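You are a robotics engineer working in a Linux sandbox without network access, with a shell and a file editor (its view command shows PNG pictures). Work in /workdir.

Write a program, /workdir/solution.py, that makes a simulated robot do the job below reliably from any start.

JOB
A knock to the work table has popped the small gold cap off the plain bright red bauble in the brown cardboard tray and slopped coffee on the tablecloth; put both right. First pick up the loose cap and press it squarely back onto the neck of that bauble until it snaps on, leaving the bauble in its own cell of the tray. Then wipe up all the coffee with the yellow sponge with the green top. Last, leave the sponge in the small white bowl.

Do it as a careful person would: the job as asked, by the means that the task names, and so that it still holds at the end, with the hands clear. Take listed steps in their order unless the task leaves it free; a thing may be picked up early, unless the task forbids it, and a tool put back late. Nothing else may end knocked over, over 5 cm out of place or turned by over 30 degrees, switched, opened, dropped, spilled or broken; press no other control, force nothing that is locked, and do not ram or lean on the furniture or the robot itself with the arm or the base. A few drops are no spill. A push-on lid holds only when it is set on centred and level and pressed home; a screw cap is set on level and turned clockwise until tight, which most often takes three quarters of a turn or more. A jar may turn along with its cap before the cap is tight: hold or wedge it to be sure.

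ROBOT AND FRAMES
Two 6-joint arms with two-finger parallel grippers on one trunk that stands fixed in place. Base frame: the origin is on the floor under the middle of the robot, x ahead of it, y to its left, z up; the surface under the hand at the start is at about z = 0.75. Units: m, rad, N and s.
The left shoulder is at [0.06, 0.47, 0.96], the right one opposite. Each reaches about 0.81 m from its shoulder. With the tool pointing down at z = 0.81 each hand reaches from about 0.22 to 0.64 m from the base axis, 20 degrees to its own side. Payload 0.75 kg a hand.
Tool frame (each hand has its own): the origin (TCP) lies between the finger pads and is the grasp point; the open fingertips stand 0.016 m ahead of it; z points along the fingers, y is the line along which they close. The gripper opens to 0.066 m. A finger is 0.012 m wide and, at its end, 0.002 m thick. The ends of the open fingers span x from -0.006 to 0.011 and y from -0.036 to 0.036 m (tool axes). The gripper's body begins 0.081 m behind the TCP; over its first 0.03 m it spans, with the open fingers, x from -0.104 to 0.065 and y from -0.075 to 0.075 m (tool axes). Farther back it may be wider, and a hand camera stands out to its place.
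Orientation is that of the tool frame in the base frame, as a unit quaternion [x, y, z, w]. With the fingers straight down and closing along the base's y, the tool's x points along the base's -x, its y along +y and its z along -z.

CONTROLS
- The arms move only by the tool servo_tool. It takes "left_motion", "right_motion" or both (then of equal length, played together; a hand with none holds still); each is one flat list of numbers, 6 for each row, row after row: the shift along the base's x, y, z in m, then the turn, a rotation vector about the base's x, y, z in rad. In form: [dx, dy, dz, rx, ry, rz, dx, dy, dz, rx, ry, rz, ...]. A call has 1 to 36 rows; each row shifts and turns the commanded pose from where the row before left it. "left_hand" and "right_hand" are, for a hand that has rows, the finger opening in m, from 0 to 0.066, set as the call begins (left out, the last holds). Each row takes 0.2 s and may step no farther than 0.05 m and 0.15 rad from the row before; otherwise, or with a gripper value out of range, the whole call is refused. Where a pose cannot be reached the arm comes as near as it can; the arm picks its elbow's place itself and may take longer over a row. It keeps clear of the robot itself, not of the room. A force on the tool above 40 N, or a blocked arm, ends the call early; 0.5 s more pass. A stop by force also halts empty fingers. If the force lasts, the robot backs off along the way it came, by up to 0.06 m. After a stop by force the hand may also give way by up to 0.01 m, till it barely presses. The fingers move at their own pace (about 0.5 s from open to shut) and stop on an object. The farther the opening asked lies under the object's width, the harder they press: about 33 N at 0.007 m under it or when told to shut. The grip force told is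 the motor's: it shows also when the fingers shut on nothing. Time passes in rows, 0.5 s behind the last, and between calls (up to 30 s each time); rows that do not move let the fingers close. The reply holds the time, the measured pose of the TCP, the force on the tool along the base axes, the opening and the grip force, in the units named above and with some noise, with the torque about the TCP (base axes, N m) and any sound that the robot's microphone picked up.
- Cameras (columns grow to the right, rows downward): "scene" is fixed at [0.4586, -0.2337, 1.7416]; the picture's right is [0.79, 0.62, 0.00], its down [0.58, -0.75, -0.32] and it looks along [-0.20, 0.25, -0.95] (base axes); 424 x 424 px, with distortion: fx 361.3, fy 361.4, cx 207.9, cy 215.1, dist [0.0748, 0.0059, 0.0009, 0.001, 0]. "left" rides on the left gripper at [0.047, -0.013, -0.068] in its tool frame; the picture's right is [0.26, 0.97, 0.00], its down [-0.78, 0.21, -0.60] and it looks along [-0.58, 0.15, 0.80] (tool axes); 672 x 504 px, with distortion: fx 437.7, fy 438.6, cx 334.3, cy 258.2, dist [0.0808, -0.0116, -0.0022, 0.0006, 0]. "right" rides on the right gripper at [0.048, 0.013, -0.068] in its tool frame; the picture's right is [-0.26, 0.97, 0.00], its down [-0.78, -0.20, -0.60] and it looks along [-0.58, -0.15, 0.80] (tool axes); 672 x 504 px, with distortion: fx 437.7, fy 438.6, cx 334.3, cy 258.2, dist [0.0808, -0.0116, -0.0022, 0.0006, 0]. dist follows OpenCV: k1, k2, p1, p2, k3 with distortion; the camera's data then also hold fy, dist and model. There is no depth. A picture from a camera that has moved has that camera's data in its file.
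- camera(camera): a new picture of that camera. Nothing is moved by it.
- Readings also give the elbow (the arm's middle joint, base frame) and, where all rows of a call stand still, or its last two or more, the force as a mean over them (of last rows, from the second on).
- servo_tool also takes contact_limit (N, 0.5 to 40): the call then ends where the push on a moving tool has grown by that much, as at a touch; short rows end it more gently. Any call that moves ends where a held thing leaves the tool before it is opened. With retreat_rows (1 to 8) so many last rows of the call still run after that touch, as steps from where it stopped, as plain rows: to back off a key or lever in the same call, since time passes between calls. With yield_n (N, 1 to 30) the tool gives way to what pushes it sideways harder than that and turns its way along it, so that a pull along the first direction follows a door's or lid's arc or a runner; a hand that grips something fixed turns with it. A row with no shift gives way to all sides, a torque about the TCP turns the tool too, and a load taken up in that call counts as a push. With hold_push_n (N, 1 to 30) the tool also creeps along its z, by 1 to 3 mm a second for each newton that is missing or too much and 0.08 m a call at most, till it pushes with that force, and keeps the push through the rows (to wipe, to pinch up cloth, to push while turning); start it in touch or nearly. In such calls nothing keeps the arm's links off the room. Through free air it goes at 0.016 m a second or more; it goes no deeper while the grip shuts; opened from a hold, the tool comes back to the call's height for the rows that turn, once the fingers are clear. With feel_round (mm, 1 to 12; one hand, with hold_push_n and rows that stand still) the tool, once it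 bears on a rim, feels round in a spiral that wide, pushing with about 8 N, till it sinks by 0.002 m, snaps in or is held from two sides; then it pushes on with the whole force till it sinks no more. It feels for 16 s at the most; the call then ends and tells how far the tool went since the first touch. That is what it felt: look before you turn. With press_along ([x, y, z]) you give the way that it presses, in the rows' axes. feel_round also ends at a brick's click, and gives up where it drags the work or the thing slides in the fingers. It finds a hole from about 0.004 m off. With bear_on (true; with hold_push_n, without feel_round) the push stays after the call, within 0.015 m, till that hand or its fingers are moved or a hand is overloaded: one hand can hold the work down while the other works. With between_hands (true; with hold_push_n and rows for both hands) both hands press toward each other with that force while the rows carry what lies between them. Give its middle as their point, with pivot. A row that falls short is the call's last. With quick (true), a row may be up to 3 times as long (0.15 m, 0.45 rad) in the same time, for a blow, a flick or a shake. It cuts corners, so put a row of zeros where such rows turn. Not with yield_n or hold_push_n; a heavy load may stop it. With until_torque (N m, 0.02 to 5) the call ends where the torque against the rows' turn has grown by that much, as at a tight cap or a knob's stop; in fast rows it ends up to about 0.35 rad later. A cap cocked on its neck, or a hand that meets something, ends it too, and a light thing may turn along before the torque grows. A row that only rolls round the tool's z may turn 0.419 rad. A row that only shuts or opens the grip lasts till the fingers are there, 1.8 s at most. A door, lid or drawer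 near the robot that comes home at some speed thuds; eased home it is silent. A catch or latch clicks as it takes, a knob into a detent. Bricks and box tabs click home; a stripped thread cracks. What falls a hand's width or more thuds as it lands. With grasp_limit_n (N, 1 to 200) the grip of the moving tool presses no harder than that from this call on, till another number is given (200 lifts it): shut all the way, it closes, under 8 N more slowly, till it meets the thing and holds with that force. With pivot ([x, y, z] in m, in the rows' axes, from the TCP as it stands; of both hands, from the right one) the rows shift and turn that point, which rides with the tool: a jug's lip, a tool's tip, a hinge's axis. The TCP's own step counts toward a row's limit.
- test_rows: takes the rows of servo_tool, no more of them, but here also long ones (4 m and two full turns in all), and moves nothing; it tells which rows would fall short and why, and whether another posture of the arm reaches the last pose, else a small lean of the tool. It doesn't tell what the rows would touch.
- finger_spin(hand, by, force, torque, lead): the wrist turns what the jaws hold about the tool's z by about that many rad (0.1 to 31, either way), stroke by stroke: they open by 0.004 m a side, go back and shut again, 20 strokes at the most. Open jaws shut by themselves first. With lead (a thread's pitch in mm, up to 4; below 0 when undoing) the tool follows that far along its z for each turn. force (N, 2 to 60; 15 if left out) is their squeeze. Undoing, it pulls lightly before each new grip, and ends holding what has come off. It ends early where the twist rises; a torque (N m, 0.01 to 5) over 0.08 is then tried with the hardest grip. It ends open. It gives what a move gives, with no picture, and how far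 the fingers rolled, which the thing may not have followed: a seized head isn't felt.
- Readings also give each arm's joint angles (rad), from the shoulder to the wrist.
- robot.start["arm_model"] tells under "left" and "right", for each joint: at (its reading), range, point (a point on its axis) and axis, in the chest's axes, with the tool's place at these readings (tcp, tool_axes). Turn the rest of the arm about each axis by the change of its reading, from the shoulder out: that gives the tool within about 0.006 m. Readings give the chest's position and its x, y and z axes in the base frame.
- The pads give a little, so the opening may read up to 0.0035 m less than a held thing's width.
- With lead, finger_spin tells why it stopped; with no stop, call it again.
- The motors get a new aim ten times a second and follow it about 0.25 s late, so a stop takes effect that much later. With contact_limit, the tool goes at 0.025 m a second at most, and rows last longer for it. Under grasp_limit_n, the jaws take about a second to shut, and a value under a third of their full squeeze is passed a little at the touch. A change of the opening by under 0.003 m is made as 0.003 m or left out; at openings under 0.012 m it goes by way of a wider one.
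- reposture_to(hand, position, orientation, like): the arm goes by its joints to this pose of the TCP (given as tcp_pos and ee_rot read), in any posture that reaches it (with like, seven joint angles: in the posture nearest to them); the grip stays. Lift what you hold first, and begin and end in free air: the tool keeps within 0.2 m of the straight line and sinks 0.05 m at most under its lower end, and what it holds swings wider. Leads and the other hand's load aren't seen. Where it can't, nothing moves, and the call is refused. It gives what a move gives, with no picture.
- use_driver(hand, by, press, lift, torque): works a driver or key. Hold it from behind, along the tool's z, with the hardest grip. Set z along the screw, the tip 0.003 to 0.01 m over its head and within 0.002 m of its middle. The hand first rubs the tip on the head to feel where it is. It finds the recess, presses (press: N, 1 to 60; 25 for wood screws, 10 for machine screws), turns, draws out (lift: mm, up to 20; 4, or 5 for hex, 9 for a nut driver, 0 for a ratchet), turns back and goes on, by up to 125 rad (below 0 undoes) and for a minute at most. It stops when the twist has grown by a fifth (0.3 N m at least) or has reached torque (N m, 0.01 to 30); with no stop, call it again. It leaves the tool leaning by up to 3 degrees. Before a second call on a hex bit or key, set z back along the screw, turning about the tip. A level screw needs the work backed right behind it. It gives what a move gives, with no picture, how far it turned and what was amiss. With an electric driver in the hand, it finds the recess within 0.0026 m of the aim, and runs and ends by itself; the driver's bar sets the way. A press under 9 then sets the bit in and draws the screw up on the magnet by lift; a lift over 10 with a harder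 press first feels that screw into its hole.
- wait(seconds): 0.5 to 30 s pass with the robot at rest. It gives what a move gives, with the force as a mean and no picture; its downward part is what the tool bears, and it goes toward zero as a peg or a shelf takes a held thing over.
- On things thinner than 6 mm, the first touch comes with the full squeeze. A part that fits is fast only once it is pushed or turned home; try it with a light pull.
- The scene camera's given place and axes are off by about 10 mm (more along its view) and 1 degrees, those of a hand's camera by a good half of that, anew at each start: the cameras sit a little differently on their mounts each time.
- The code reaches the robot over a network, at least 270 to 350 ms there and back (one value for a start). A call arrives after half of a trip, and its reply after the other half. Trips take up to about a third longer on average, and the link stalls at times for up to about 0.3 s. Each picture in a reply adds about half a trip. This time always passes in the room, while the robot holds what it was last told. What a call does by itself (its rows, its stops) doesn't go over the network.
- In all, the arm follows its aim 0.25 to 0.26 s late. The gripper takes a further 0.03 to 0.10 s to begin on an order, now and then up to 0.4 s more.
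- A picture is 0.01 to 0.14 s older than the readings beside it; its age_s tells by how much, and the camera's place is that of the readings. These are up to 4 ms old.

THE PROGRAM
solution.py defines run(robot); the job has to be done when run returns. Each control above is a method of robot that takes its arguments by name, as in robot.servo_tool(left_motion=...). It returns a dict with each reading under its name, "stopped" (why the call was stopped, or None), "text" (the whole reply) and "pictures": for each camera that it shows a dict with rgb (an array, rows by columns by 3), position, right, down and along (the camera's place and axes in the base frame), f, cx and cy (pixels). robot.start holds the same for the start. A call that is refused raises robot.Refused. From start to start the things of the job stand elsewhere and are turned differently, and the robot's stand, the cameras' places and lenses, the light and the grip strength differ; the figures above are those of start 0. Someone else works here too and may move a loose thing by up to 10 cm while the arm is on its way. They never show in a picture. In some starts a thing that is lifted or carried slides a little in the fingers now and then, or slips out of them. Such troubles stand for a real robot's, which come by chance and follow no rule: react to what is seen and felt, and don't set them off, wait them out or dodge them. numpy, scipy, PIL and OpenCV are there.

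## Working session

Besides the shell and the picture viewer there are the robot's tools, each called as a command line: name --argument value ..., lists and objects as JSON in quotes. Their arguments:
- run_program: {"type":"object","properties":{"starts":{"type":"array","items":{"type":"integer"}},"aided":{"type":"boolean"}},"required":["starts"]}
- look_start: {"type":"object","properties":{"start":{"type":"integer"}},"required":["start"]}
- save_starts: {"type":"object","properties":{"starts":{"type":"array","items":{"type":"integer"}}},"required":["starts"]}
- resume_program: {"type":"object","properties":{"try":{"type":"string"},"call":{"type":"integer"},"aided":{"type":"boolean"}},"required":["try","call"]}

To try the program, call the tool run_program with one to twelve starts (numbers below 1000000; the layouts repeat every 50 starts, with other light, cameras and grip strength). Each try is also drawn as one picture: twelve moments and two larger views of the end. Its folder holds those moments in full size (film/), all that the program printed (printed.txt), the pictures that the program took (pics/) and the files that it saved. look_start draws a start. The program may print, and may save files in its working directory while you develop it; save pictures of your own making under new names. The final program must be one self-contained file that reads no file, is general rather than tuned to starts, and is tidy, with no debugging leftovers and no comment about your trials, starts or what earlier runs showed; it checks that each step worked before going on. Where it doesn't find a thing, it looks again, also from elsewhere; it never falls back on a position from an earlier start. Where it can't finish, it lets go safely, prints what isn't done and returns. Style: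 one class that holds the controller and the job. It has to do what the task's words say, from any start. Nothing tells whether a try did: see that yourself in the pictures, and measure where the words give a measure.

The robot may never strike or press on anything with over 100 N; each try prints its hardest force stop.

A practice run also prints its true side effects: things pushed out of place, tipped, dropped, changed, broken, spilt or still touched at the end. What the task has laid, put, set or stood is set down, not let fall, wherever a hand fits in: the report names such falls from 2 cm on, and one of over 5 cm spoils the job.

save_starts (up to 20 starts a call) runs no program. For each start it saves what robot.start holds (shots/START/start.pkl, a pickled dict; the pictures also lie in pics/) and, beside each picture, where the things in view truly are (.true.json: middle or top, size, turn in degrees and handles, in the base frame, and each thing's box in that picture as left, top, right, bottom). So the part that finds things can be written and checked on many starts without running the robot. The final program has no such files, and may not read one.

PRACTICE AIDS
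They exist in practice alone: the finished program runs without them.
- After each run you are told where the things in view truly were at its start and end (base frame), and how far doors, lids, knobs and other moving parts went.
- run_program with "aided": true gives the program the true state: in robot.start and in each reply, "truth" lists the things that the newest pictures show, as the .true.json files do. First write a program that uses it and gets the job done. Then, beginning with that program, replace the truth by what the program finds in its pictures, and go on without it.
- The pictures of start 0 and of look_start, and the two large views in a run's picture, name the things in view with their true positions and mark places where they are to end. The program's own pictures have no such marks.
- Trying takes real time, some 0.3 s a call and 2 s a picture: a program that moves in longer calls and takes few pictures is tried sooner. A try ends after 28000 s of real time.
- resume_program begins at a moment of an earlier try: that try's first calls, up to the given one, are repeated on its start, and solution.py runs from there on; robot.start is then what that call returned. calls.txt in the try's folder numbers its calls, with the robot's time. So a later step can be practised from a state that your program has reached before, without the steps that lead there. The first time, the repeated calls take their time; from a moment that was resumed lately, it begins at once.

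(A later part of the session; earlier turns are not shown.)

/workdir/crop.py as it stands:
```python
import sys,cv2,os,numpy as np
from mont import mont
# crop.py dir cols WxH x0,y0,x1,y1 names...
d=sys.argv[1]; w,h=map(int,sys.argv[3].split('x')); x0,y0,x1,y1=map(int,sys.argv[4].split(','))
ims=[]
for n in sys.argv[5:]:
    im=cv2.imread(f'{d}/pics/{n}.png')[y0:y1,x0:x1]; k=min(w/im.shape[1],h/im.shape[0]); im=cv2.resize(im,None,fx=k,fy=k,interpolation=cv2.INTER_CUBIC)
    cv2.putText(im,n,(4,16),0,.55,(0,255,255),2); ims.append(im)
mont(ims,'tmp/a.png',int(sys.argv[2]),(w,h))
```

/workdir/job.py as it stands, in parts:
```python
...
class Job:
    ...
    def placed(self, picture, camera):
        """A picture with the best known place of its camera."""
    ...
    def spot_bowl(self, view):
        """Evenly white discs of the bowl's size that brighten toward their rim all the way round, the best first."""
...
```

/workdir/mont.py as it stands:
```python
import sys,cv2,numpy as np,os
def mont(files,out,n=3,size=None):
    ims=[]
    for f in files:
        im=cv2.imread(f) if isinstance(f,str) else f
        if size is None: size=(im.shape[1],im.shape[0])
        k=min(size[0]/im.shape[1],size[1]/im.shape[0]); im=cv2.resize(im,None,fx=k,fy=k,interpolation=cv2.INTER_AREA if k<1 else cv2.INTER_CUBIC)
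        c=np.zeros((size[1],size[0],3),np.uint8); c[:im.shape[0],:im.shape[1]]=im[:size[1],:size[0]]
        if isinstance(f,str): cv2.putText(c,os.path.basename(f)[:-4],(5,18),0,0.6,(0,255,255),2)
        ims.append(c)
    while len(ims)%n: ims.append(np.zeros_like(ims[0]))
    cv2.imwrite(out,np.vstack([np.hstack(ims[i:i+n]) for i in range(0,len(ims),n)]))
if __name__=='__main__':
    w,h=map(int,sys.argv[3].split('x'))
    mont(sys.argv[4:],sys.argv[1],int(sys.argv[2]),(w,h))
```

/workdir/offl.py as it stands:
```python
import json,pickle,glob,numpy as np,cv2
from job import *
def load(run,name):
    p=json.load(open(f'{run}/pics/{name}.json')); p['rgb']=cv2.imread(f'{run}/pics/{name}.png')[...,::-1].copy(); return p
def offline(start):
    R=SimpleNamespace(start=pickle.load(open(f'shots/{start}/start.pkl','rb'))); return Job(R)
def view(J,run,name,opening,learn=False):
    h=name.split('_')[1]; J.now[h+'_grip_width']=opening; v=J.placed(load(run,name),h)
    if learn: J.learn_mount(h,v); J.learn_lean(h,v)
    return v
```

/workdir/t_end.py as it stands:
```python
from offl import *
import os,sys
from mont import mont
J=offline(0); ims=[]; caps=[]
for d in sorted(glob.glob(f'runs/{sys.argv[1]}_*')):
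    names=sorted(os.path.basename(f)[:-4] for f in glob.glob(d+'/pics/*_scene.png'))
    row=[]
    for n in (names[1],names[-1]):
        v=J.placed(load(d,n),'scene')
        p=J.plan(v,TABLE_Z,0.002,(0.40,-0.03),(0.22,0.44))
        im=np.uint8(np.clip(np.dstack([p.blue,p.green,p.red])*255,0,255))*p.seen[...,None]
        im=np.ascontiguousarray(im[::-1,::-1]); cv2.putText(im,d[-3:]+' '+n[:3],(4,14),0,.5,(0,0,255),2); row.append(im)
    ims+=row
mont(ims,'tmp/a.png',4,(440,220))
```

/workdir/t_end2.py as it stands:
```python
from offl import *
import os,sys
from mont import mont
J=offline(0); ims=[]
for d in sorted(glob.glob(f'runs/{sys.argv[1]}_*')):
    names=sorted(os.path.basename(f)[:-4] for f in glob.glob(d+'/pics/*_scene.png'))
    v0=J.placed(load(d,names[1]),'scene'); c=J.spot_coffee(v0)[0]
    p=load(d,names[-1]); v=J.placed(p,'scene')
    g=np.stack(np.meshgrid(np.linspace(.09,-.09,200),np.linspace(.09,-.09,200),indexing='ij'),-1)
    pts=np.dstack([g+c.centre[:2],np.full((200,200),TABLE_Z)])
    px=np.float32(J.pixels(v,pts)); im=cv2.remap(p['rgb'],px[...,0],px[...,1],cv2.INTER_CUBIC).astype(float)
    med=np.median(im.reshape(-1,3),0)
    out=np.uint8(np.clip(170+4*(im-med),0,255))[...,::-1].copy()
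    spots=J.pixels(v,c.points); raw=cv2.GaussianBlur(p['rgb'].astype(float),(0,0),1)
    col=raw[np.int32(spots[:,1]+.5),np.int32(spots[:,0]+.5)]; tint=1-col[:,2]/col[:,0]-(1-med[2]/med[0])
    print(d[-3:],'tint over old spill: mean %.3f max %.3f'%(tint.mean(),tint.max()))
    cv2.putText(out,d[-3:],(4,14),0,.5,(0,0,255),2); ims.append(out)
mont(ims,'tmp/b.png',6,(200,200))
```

```bash
cd /workdir; python3 t_end2.py 121; python3 t_end.py 121; python3 -c "
import cv2; im=cv2.imread('tmp/a.png'); cv2.imwrite('tmp/c.png',cv2.resize(im,None,fx=.75,fy=.75,interpolation=cv2.INTER_AREA))"; for s in 433 437 439; do echo $s; ls runs/121_start$s/pics | grep png | sed 's/.png//; s/_left/L/; s/_right/R/; s/_scene/S/' | tr '\n' ' '; echo; done
```

```text
430 tint over old spill: mean -0.000 max 0.007
431 tint over old spill: mean -0.005 max 0.003
432 tint over old spill: mean 0.001 max 0.008
433 tint over old spill: mean 0.001 max 0.012
434 tint over old spill: mean -0.003 max 0.004
435 tint over old spill: mean -0.001 max 0.005
436 tint over old spill: mean -0.001 max 0.007
437 tint over old spill: mean 0.001 max 0.008
438 tint over old spill: mean 0.001 max 0.009
439 tint over old spill: mean 0.000 max 0.009
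440 tint over old spill: mean -0.003 max 0.012
441 tint over old spill: mean -0.001 max 0.007
433
000L 000R 000S 004S 006L 009S 012L 016L 018L 021L 025L 027L 035L 042L 045L 053L 055L 067L 070L 080L 082L 088L 091L 100L 103L 117L 119L 133L 136L 144L 146L 152L 154L 168L 170L 178L 180L 195L 197L 199L 203L 205L 211L 217L 219L 228L 230L 241L 243L 251L 253L 259L 264L 266L 269S 271R 273S 275S 277R 280R 283R 285S 286S 288S 290R 292R 294R 297R 300R 301R 304R 307R 310R 311R 313R 317R 320R 327R 328R 330R 334R 337R 338R 340R 345R 348R 349R 351R 354R 356R 360R 370R 372S 373R 374S 379R 380R 384R 393R 395R 397S 
437
000L 000R 000S 004S 006L 009S 012L 016L 018L 021L 025L 027L 035L 042L 045L 051L 054L 060L 072L 074L 077L 080L 083L 090L 097L 100L 108L 110L 125L 135L 138L 140L 151L 155L 157L 164L 172L 174L 188L 193L 195L 198S 200R 202S 204S 206R 209R 214R 216R 218R 222R 227R 229S 230S 232S 234R 236R 238R 242R 246R 252R 253R 255R 259R 261R 265R 274R 277S 278R 279S 282R 283R 287R 296R 298R 300S 
439
000L 000R 000S 004S 007L 010S 013L 017L 019L 022L 026L 028L 036L 044L 047L 063L 065L 072L 074L 079L 082L 088L 099L 102L 104L 117L 121L 123L 130L 136L 138L 145L 155L 158L 160L 171L 175L 177L 186L 196L 198L 205L 207L 216L 226L 228L 230L 233L 235L 244L 250L 252L 259L 269L 271L 273L 285L 289L 291L 297L 304L 306L 318L 321L 326L 328L 341L 343L 349L 351L 358L 360L 381L 383L 385L 388L 390L 392L 399L 406L 408L 417L 419L 424L 428L 430L 433S 435R 437S 439S 441R 444R 447R 449S 450S 452S 454R 456R 458R 461R 463R 467R 476R 478S 479R 480S 486R 487R 491R 499R 501R 510R 518R 521S 523R 525R 527R 530R 532R 536R 538S 541R 542R 546R 553R 555R 557S 
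```

View /workdir/tmp/c.png

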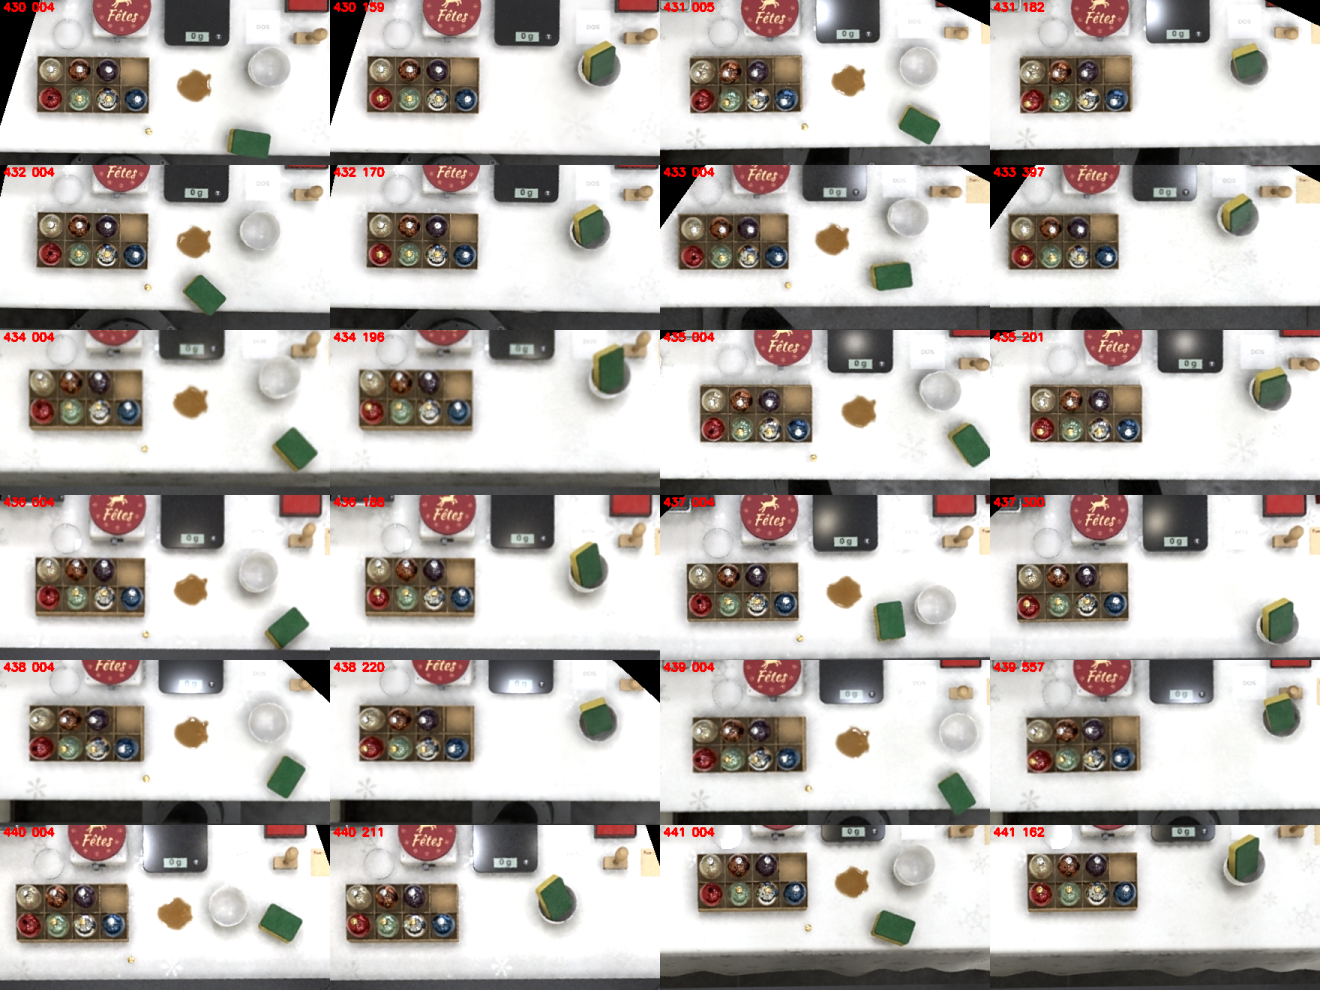

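```bash
cd /workdir; L=$(ls runs/121_start439/pics | grep left.png | sed 's/.png//' | sed -n '9,80p'); python3 crop.py runs/121_start439 12 150x140 170,0,520,330 $L; cp tmp/a.png tmp/c.png; R=$(ls runs/121_start439/pics | grep right.png | sed 's/.png//' | sed -n '5,40p'); python3 crop.py runs/121_start439 9 200x150 0,0,672,504 $R
```

```text
(no output)
```

View /workdir/tmp/c.png

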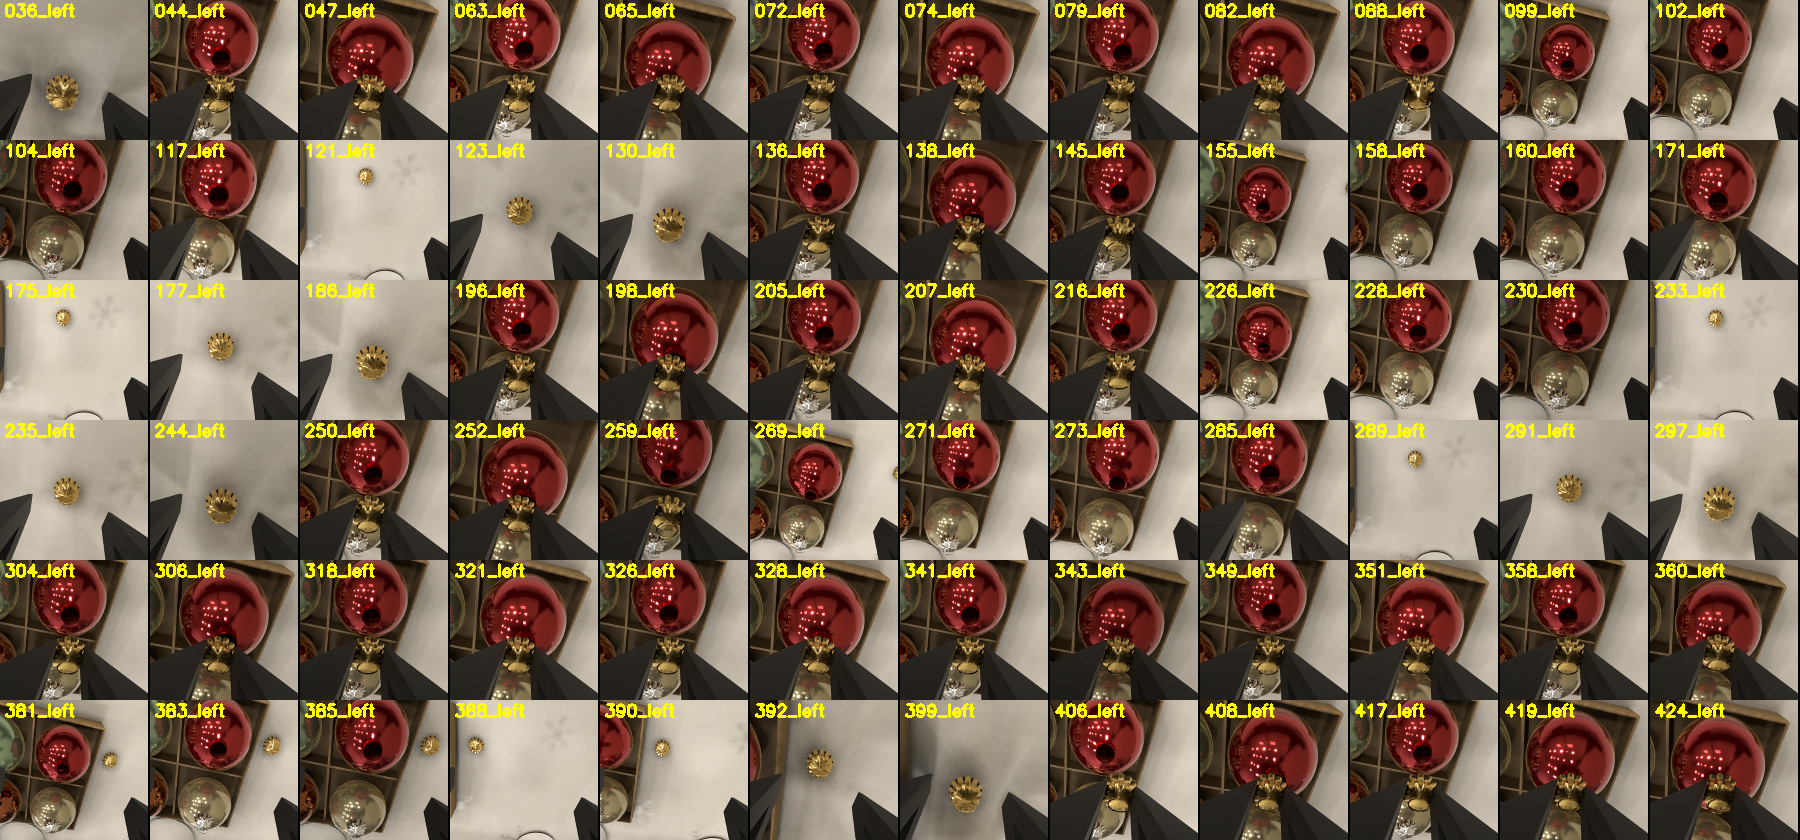

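View /workdir/tmp/a.png

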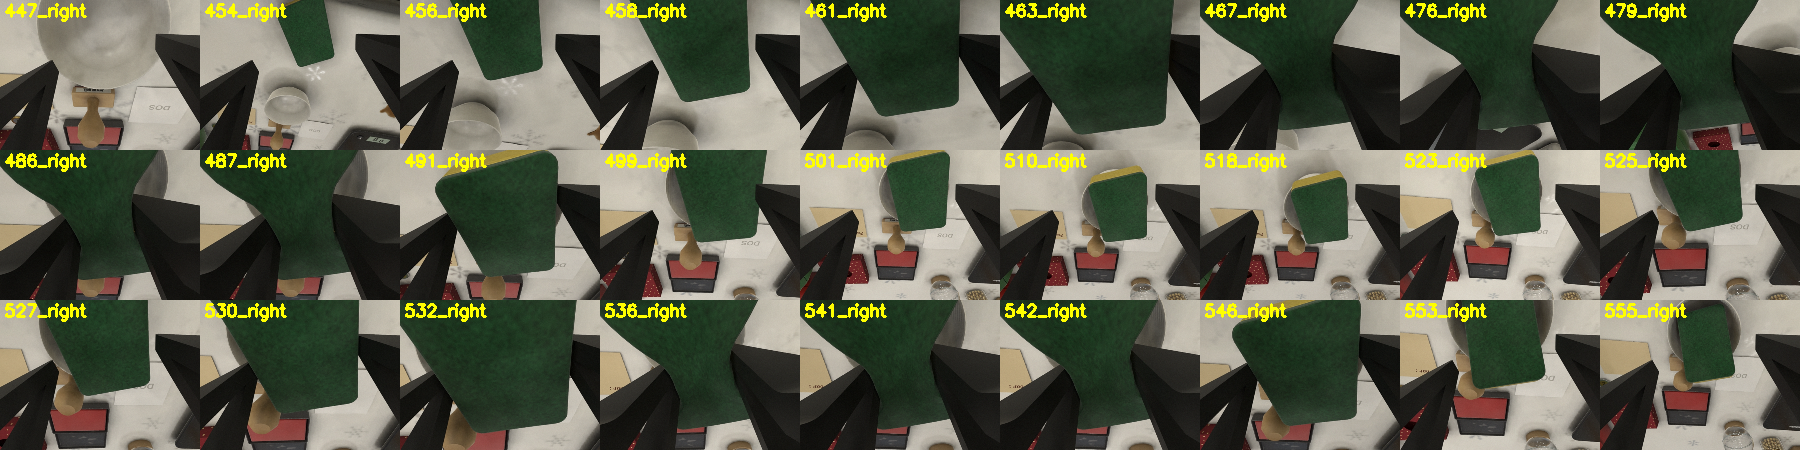

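```bash
cd /workdir
python3 crop.py runs/121_start439 4 400x300 0,0,672,504 487_right 491_right 499_right 501_right 510_right 518_right 546_right 553_right; cat > t439.py <<'E'
from offl import *
J=offline(0); d='runs/121_start439'
for n in '004 449 478 480 521 538'.split():
    v=J.placed(load(d,n+'_scene'),'scene'); print(n,[(np.round(b.centre[:2],3).tolist(),round(b.score,2)) for b in J.spot_bowl(v)])
for n in '447 487 491 499 501 510 518 542 546 553'.split():
    p=load(d,n+'_right'); print(n,np.round(p['position'],4),np.round(p['along'],3))
E
python3 t439.py; grep -l "nudge" runs/*/log.txt | tr '\n' ' '; echo; grep -l "put_sponge" runs/*/log.txt | wc -l
```

```text
004 [([0.425, -0.384], np.float64(0.97))]
449 [([0.425, -0.384], np.float64(0.96))]
478 [([0.426, -0.383], np.float64(0.93))]
480 [([0.425, -0.383], np.float64(0.93))]
521 []
538 [([0.461, -0.365], np.float64(0.83))]
447 [ 0.3882 -0.3769  0.9027] [ 0.621 -0.017 -0.783]
487 [ 0.3857 -0.377   0.9052] [ 0.62  -0.019 -0.784]
491 [ 0.3639 -0.3813  0.9037] [ 0.628 -0.008 -0.778]
499 [ 0.3869 -0.3756  0.939 ] [ 0.62  -0.012 -0.784]
501 [ 0.3648 -0.3825  0.9824] [ 0.628 -0.012 -0.778]
510 [ 0.362  -0.3812  0.9802] [ 0.623 -0.016 -0.782]
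518 [ 0.3634 -0.3827  0.9819] [ 0.626 -0.013 -0.78 ]
542 [ 0.4218 -0.3585  0.9055] [ 0.622 -0.001 -0.783]
546 [ 0.4017 -0.3646  0.9026] [ 0.623  0.002 -0.782]
553 [ 0.4293 -0.3564  0.9359] [ 0.618 -0.    -0.786]
runs/047_start226/log.txt runs/048_start225/log.txt 
107
```

View /workdir/tmp/a.png

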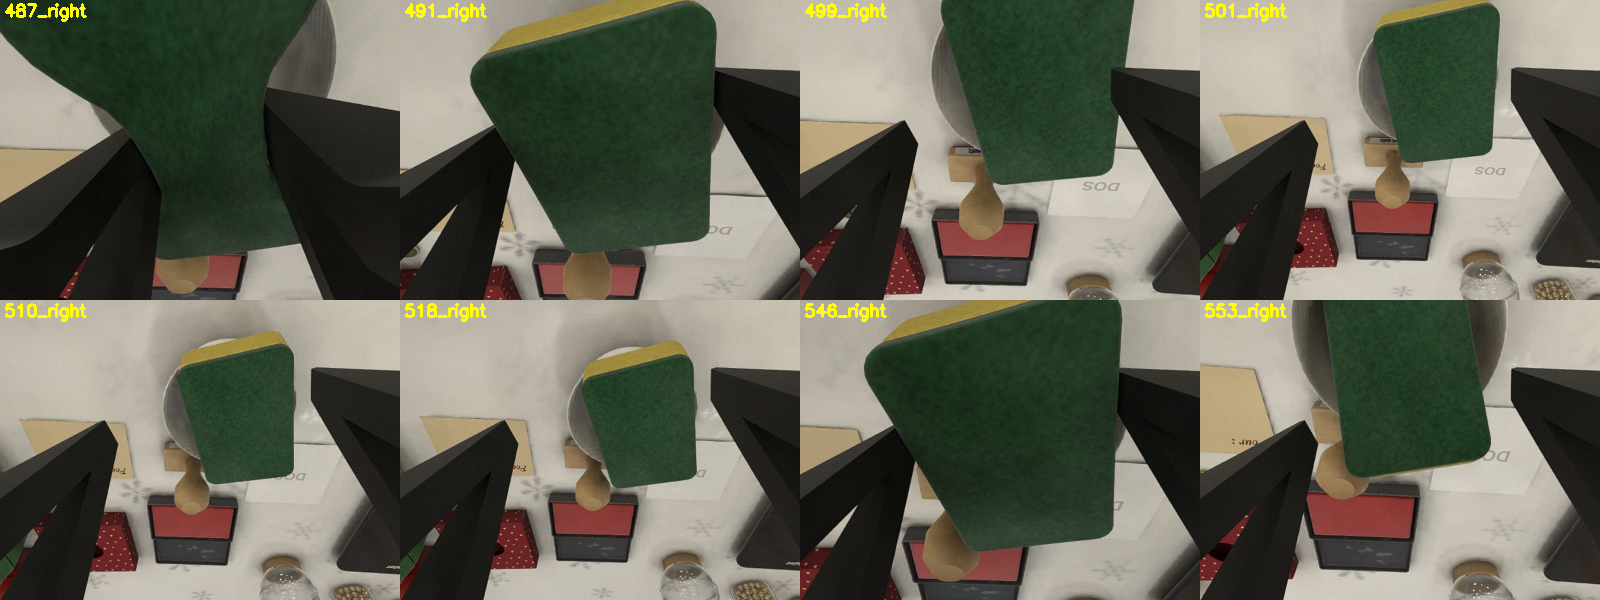

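```bash
cd /workdir && ls && cmp solution.py final_v9.py && echo same && wc -l solution.py src/*.py
```

```text
__pycache__
an1.py
an2.py
an3.py
an4.py
an5.py
an6.py
base.py
build.sh
callof.py
crop.py
dev.py
dev397.py
dev397a.py
dev397b.py
dev397c.py
dev397d.py
devall.py
devbase.py
devcap.py
devlean.py
devlean_a.py
devlean_b.py
devlean_c.py
devprobe.py
devq.py
devres.py
devres2.py
devrun.py
devsp.py
devtip.py
devtip2.py
devtouch.py
devx.py
devx_bowl.py
devx_cap.py
devx_drop.py
final_v1.py
final_v2.py
final_v3.py
final_v4.py
final_v5.py
final_v6.py
final_v7.py
final_v8.py
final_v9.py
fing1.py
fing2.py
geo.py
job.py
job_lo.py
kin.py
lg.sh
main.py
mk397.py
mont.py
offl.py
over.py
pics
probe.py
probe_truth.py
runs
seq.py
sheet.py
sheet2.py
shots
solution.py
src
src_v2
src_v4
src_v5
src_v5a
src_v6
src_v7
src_v8
start0
t1.py
t10.py
t11.py
t12.py
t13.py
t14.py
t15.py
t16.py
t17.py
t18.py
t19.py
t2.py
t20.py
t21.py
t22.py
t23.py
t24.py
t25.py
t26.py
t27.py
t28.py
t29.py
t3.py
t30.py
t31.py
t4.py
t427.py
t439.py
t5.py
t6.py
t7.py
t8.py
t9.py
t_bare.py
t_best.py
t_bias.py
t_bowlcache.py
t_bowlscore.py
t_bowlvar.py
t_bowlvar2.py
t_bowlvar3.py
t_cling.py
t_cof.py
t_cof2.py
t_delta.py
t_dnew.py
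t_dnew2.py
t_dset.py
t_dview.py
t_end.py
t_end2.py
t_f371.py
t_f371b.py
t_filled.py
t_fp.py
t_has.py
t_has2.py
t_hem.py
t_hv.py
t_lean.py
t_loop.py
t_mnt.py
t_mnt2.py
t_near.py
t_neck.py
t_neck2.py
t_pose.py
t_pose2.py
t_put.py
t_reach.py
t_route.py
t_route2.py
t_sc.py
t_slid.py
t_slide.py
t_slide2.py
t_str.py
t_tipv.py
t_top.py
t_touch.py
t_touch2.py
t_touch3.py
t_vis.py
t_w.py
tab.py
tmp
vw.py
same
  1725 solution.py
    62 src/00_head.py
    49 src/05_init.py
    88 src/10_geom.py
   203 src/15_arm.py
   130 src/20_calib.py
   156 src/25_plan.py
   172 src/30_close.py
    45 src/32_held.py
    67 src/34_sponge_fit.py
   100 src/38_seek.py
   307 src/40_cap.py
   342 src/50_sponge.py
  3446 total
```

```bash
cd /workdir && cat src/50_sponge.py
```

```text
    # ----------------------------------------------- the coffee and the sponge

    def wipe_up(self):
        """Wipe till the scene camera shows no stain; the bowl is measured first, while the hand can still see."""
        hand = "right"
        self.free_hand("left")
        coffee = self.locate(hand, self.spot_coffee, "coffee", back=0.025)[1]
        fix, view = self.arms[hand].fix, self.survey()
        shift = self.scene_shift(self.spot_coffee(view), coffee.centre)
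        home = [bowl.centre + shift for bowl in self.spot_bowl(view)]
        self.find_bowl(hand)
        spill, wiped = coffee.points, False
        for _ in range(9):
            view = self.survey()
            self.follow_bowl(view)
            if self.gaps(self.bowl.centre, spill) < BOWL_LEEWAY:
                self.set_bowl_aside(hand, spill, home[0] if home else self.bowl.centre)
                continue
            spill = np.vstack([spill] + [patch.points + shift for patch in self.spot_coffee(view)
                                         if self.gaps(patch.centre + shift, spill) < 0.01])
            stains = [stain.points + shift for stain in self.spot_stains(view, spill - shift)]
            if wiped and not stains:
                return
            self.take_sponge(hand)
            self.arms[hand].fix = fix
            self.wipe(hand, np.vstack(stains) if wiped else spill, spill, shift)
            wiped = self.has_sponge(hand)
        raise RuntimeError("stains remain")

    def stow_sponge(self):
        hand, found = "right", self.bowl is not None
        for _ in range(5):
            if not found:
                self.find_bowl(hand)
            self.take_sponge(hand)
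            seat = self.carry_to_bowl(hand)
            found = seat is not None
            if found and self.has_sponge(hand):
                self.put_sponge(hand, *seat)
                if self.tuck_in(hand) and self.bowl_is_filled():
                    return
        raise RuntimeError("it would not stay there")

    def scene_shift(self, patches, place):
        """How far a place that a hand has found lies from where the scene camera shows it; if unseen, as before."""
        shifts = [place - patch.centre for patch in patches if np.linalg.norm(place - patch.centre) < 0.07]
        self.shift = shifts[0] if shifts else self.shift
        return self.shift

    def free_hand(self, hand):
        """Set down whatever a hand holds; gives its place, or None."""
        place = None
        if self.arms[hand].laden and self.now[hand + "_grip_force"] > 3:
            place = self.set_down(hand, self.pose(hand)[0])
        self.let_go(hand)
        return place

    def take_sponge(self, hand):
        """Grip the sponge across its width, low down, so that its underside stays flat."""
        arm = self.arms[hand]
        if arm.laden and self.has_sponge(hand):
            return
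        guess = self.free_hand(hand)
        for _ in range(5):
            view, patch = self.locate(hand, self.spot_sponge, "sponge", guess)
            guess, self.is_top, self.sponge_handled = patch.centre, patch.colour, True
            sponge = self.find_sponge(view, patch)
            if self.lies_level(sponge) and self.straddle(hand, sponge):
                place = self.pose(hand)[0]
                self.grip(hand, SQUEEZE, 200)
                self.grip(hand, SQUEEZE)
                arm.laden = True
                self.move(hand, place + 0.04 * UP, step=0.012)
                if self.has_sponge(hand):
                    table = self.table
                    near = np.linalg.norm(table.points - place, axis=-1) < 0.1
                    table.cloth |= self.widened(table, self.is_top(table.red, table.green, table.blue) & near, 0.012)
                    return
                self.move(hand, place + 0.008 * UP, step=0.012)
                self.leave_sponge(hand, sponge.centre[2])
        raise RuntimeError("the sponge could not be picked up")

    def leave_sponge(self, hand, height):
        """Open and rise above the sponge's top; if it comes along on a finger, strip it off with the other one."""
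        place, axes = self.pose(hand)
        top = np.r_[place[:2], height]
        for attempt in range(8):
            self.let_go(hand)
            self.move(hand, top + 0.024 * UP, axes, 0.006, learn=False)
            if not self.clings(self.look(hand), top):
                return
            self.move(hand, top + 0.005 * UP, axes, 0.006, learn=False)
            self.grip(hand, 0.042)
            self.move(hand, top - (0.004 + 0.002 * attempt) * UP, axes, 0.006, learn=False)
        self.arms[hand].laden = True
        raise RuntimeError("the sponge clings to the fingers")

    def clings(self, view, top):
        """Whether the sponge shows at an open fingertip, and not just far below it."""
        tips = view.tcp + (TIP + np.outer([-1, 1], [0, OPEN / 2 - 0.0015, 0]) - [0, 0, 0.002]) @ view.tool.T
        if self.sample(self.is_sponge(*self.colours(view, 2)) * 1.0, self.pixels(view, tips)).max() < 0.5:
            return False
        sponge = self.find_sponge(view, SimpleNamespace(centre=top, way=-view.tool[:, 0]))
        return sponge is None or np.min((tips - sponge.centre) @ sponge.up) < 0.01

    def across_sponge(self, sponge, ahead):
        """The tool's axes for fingers that point at the sponge's top and close across its width."""
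        return self.swing(UP, sponge.up) @ self.facing(sponge.way * np.sign(sponge.way @ ahead))

    def straddle(self, hand, sponge):
        """Ease the open fingers down the sponge's sides; it barely fits, so a finger that dents it starts again."""
        axes = self.across_sponge(sponge, self.outreach(hand, sponge.centre))
        self.settle(hand, sponge.centre + 0.04 * sponge.up, axes, 0.003, 3)
        aside = 0.0
        for _ in range(6):
            for rise in (0.012, 0.004):
                sponge = self.find_sponge(self.look(hand), sponge)
                if not self.lies_level(sponge):
                    return False
                axes = self.across_sponge(sponge, -axes[:, 0])
                middle = sponge.centre + aside * axes[:, 1]
                for _ in range(6):
                    self.move(hand, middle + rise * sponge.up, axes)
                    if abs((self.pose(hand)[0] - middle) @ axes[:, 1]) < 0.1 * rise:
                        break
            for depth, step in ((0.008, 0.003), (SPONGE[2] - SPONGE_HOLD, 0.005)):
                self.move(hand, middle - depth * sponge.up, axes, step, learn=False)
                dented = self.dents(self.look(hand), middle) > 0.0007
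                if dented.any():
                    break
            else:
                return True
            aside += 0.0005 * (dented @ [-1, 1])
            self.leave_sponge(hand, middle[2])
        return False

    def has_sponge(self, hand):
        """Whether the top, and no side, shows before and behind the fingers, as when it is held flat."""
        view = self.look(hand)
        colours, hidden = self.colours(view, 2), self.finger_mask(view)

        def share(mask, xs, ys):
            points = [(TIP[0] + x, y, TIP[2] + SPONGE_HOLD - SPONGE[2]) for x in xs for y in ys]
            return self.sample(mask * 1.0, self.pixels(view, view.tcp + np.array(points) @ view.tool.T)).mean()

        sheen = self.is_top(0.88 * colours[0], *colours[1:])
        top, between = self.is_top(*colours) | sheen, np.linspace(-0.02, 0.02, 21)
        ends = [share(top, end * np.array([0.012, 0.02, 0.028]), (-0.01, 0, 0.01)) for end in (-1, 1)]
        sides = share(self.is_sponge(*colours) & ~top & ~hidden, between, between)
        return min(ends) > 0.7 and sides < 0.02

    @staticmethod
    def gaps(places, points):
        """The level distance from each place to the nearest of some points."""
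        return cKDTree(np.reshape(points, (-1, 3))[:, :2]).query(places[..., :2])[0]

    @staticmethod
    def filled_in(stops, step):
        """The straight ways from stop to stop, as places that lie at most a step apart."""
        return np.vstack([np.linspace(start, goal, 2 + int(np.linalg.norm(goal - start) / step))[1:]
                          for start, goal in zip(stops, stops[1:])])

    def strokes(self, hand, wet, spill, shift):
        """The way to face and a round of places, so that the sponge covers what is wet and touches nothing."""
        table = self.table
        places = table.points + shift
        bare = binary_closing(table.cloth | (self.gaps(places, spill) < 0.016), np.ones((5, 5)))
        free = np.uint8(~self.widened(table, ~bare | (self.gaps(places, self.bowl.centre) < BOWL_RADIUS), 0.007))
        within_reach = np.linalg.norm(self.outreach(hand, places), axis=-1) < REACH
        cells = (np.indices((61, 61, 1)).transpose(1, 2, 3, 0)[:, :, 0] - [30, 30, 0]) * table.step
        middle, plans = wet.mean(0), []
        for angle in np.radians([0, 15, -15, 30, -30, 45, -45, 60, -60, 75, -75, 90]):
            frame = self.turn(angle * UP) @ self.facing(self.outreach(hand, middle)) @ DOWNWARD
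            footprint = np.uint8(np.all(np.abs(cells @ frame) <= np.array(SPONGE) / 2, axis=-1))
            allowed = places[(cv2.erode(free, footprint) > 0) & within_reach]
            if not len(allowed):
                continue
            low, high = (wet @ frame).min(0) - [0, 0.004, 0], (wet @ frame).max(0) + [0, 0.004, 0]
            near, far = sorted((min(low[0] + 0.028, high[0]), max(high[0] - 0.028, low[0])))
            corners = [(near, low[1]), (near, high[1]), (far, high[1]), (far, low[1]), (near, low[1])]
            wanted = self.filled_in(np.c_[corners, [TABLE_Z] * 5] @ frame.T, 0.009)
            misses, nearest = cKDTree(allowed).query(wanted)
            lap = allowed[nearest]
            if np.linalg.norm(lap - np.roll(lap, 1, 0), axis=1).max() < 0.025:
                offsets = np.abs((wet[:, None] - lap) @ frame) - np.array(SPONGE) / 2
                missed = np.maximum(offsets[..., :2].max(2).min(1) + 0.008, 0)
                plans.append((misses.mean() + 3 * missed.max() + 0.003 * abs(angle), frame[:, 0], lap))
        if not plans:
            raise RuntimeError("there is no room to wipe")
        return min(plans, key=lambda plan: plan[0])[1:]

    def wipe(self, hand, wet, spill, shift):
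        """Rub round over the wet places, twice one way and twice the other."""
        way, places = self.strokes(hand, wet, spill, shift)
        axes, places = self.facing(way), places + (SPONGE_HOLD - 0.004) * UP
        self.travel(hand, places[0] + 0.03 * UP, axes)
        self.move(hand, places[0] + 0.012 * UP, axes)
        for lap in (places, places, places[::-1], places[::-1]):
            stops = self.filled_in([self.pose(hand)[0], *lap, lap[0]], 0.012)
            if not self.follow(hand, [(stop, axes) for stop in stops], learn=False, rest=False):
                break
        self.move(hand, self.pose(hand)[0] + 0.04 * UP, step=0.012)

    # ------------------------------------------------------------- the bowl

    def find_bowl(self, hand, guess=None):
        """Measure the bowl from the very posture in which the sponge will be left, for the readings change with it."""
        self.free_hand(hand)
        for _ in range(5):
            guess = self.locate(hand, self.spot_bowl, "bowl", guess, 0.015)[1].centre
            self.bowl = SimpleNamespace(centre=guess, fix=self.arms[hand].fix, measured=True, shift=self.shift)
            for _ in range(2):
                self.hover_over_bowl(hand)
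                rim = self.find_rim(self.look(hand), self.bowl.centre)
                self.bowl.centre = rim.centre
            if rim.score > 1.15:
                break
        self.bowl.shift = self.scene_shift(self.spot_bowl(self.survey()), self.bowl.centre)

    def empty_bowls(self, view):
        """What looks like an empty bowl to the scene camera and is near enough to be the known one, moved or not."""
        return [bowl for bowl in self.spot_bowl(view)
                if self.gaps(bowl.centre + self.bowl.shift, self.bowl.centre) < 0.15]

    def follow_bowl(self, view):
        """Whether the scene camera shows the empty bowl; if it has been moved, its new place is noted."""
        places = [bowl.centre + self.bowl.shift for bowl in self.empty_bowls(view)]
        if places and self.gaps(self.bowl.centre, places) > 0.008:
            self.bowl.centre, self.bowl.measured = places[0], False
        return bool(places)

    def set_bowl_aside(self, hand, spill, home):
        """Move a bowl that stands in the way of the wiping to a free place, the nearest to where it stood at first."""
        if self.arms[hand].laden or not self.bowl.measured:
            self.find_bowl(hand, self.bowl.centre)
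        places = self.table.points + self.bowl.shift
        from_bowl, from_spill = self.gaps(places, self.bowl.centre), self.gaps(places, spill)
        room = self.clearance(self.table, self.table.cloth | (from_bowl < BOWL_RADIUS + 0.025) | (from_spill < 0.03))
        fits = (room > BOWL_RADIUS + 0.018) & (from_spill > BOWL_LEEWAY + 0.015)
        fits &= np.linalg.norm(self.outreach(hand, places), axis=-1) < REACH - 0.03
        if not fits.any():
            raise RuntimeError("there is no room for the bowl")
        self.shift_bowl(hand, places[fits][self.gaps(places[fits], home).argmin()])

    def shift_bowl(self, hand, goal):
        """Pinch the rim at one side, and carry the bowl just above the cloth."""
        self.arms[hand].fix = self.bowl.fix
        shift = (goal - self.bowl.centre) * [1, 1, 0]
        axes = self.facing(self.outreach(hand, self.bowl.centre + shift / 2))
        hold = self.bowl.centre - (BOWL_RADIUS - 0.003) * axes[:, 1] - 0.010 * UP
        self.travel(hand, hold + 0.05 * UP, axes, **{hand + "_hand": 0.03})
        self.settle(hand, hold + 0.025 * UP, axes, 0.003, 3)
        self.move(hand, hold, axes, 0.008)
        self.grip(hand, 0, 15)
        for stop in (hold + 0.008 * UP, hold + shift + 0.008 * UP, hold + shift):
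            self.move(hand, stop, axes, 0.012)
        self.grip(hand, 0.03)
        self.move(hand, hold + shift + 0.04 * UP, axes, 0.012)
        self.find_bowl(hand, self.bowl.centre + shift)

    def hover_over_bowl(self, hand):
        """Bring the fingertips above the place where they lay the sponge on the rim; gives that place."""
        self.arms[hand].fix = self.bowl.fix
        seat = self.bowl.centre + (SPONGE_HOLD + 0.001) * UP
        axes = self.facing(self.outreach(hand, seat))
        self.travel(hand, seat + 0.04 * UP, axes)
        self.settle(hand, seat + 0.014 * UP, axes, 0.0015, 4)
        return seat, axes

    def carry_to_bowl(self, hand):
        """Bring the sponge over the bowl, wherever that stands by now; None if no camera makes sure of it."""
        for _ in range(2):
            shows = self.follow_bowl(self.survey())
            seat = self.hover_over_bowl(hand)
            if self.rim_beneath(self.look(hand), self.bowl.centre):
                return seat
        return seat if shows and self.bowl.measured else None

    def put_sponge(self, hand, seat, axes):
        """Lay the sponge on the rim, take it anew by the top of one end, and let that end sink into the bowl.

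        It is too long to go in level, and the open fingers barely clear it: this way it slides out of them by itself.
        """
        outward = -axes[:, 0]
        self.move(hand, seat, axes, 0.005)
        self.grip(hand, OPEN)
        self.move(hand, seat - 0.024 * outward + 0.011 * UP, axes, 0.004)
        laid = SimpleNamespace(centre=self.bowl.centre + SPONGE[2] * UP, way=outward)
        seen = self.find_sponge(self.look(hand), laid)
        off = (seen.centre - laid.centre) * [1, 1, 0] if self.lies_level(seen) else NOWHERE
        self.grip(hand, 0.046)
        place = self.pose(hand)[0]
        goal = place + OVERHANG * outward - np.clip(off, -0.012, 0.012)
        self.move(hand, place + 0.008 * UP, axes, 0.005)
        self.settle(hand, goal + 0.008 * UP, axes, 0.002, 3, step=0.008)
        self.move(hand, goal + 0.001 * UP, axes, 0.005)
        self.leave_sponge(hand, laid.centre[2])

    def tuck_in(self, hand):
        """Nudge a sponge that still rests on the rim till one end has sunk; False if it is not on the bowl."""
        for _ in range(5):
            view = self.look_down_at(hand, self.bowl.centre)
            patch = self.sponge_at(view, self.bowl.centre)
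            sponge = patch and self.find_sponge(view, patch)
            if patch is None or (self.lies_level(sponge) and sponge.centre[2] < self.bowl.centre[2]):
                return False
            if sponge is None or sponge.up[2] < np.cos(0.5):
                return True
            self.nudge(hand, sponge)
        return not self.lies_level(sponge)

    def nudge(self, hand, sponge):
        """With shut fingers, push a level sponge farther off the middle, or press down the low end of a tilted one."""
        off = (sponge.centre - self.bowl.centre) * [1, 1, 0]
        way = sponge.way * np.sign(sponge.way @ (off + 0.08 * UP))
        if self.lies_level(sponge):
            end = sponge.centre - (SPONGE[0] / 2 + 0.005) * way - SPONGE[2] / 2 * UP
            start, goal = end - 0.012 * way, end + max(OVERHANG - off @ way, 0.004) * way
            stops = [start + 0.03 * UP, start, goal, start]
        else:
            end = sponge.centre - 0.028 * way
            stops = [end + 0.02 * UP, end, end - 0.015 * UP + 0.004 * way, end]
        axes = self.facing(self.outreach(hand, end))
        self.settle(hand, stops[0], axes, 0.003, 3, **{hand + "_hand": 0.008})
        for stop in stops[1:] + stops[:1]:
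            self.move(hand, stop, axes, 0.005)
        self.grip(hand, OPEN)

    def bowl_is_filled(self):
        """Whether the scene camera, too, shows the sponge at the bowl's place, and no empty bowl."""
        view = self.survey()
        return bool(self.sponge_at(view, self.bowl.centre - self.bowl.shift)) and all(
            bowl.score < 0.7 for bowl in self.empty_bowls(view))

    def sponge_at(self, view, rim):
        plan = self.plan(view, rim[2] + 0.012)
        patches = self.patches(plan, self.is_sponge(plan.red, plan.green, plan.blue), 0.0005, 0.004)
        return next((patch for patch in patches if np.linalg.norm((patch.centre - rim)[:2]) < 0.04), None)

    @staticmethod
    def lies_level(sponge):
        return sponge is not None and sponge.up[2] > np.cos(0.25)
```

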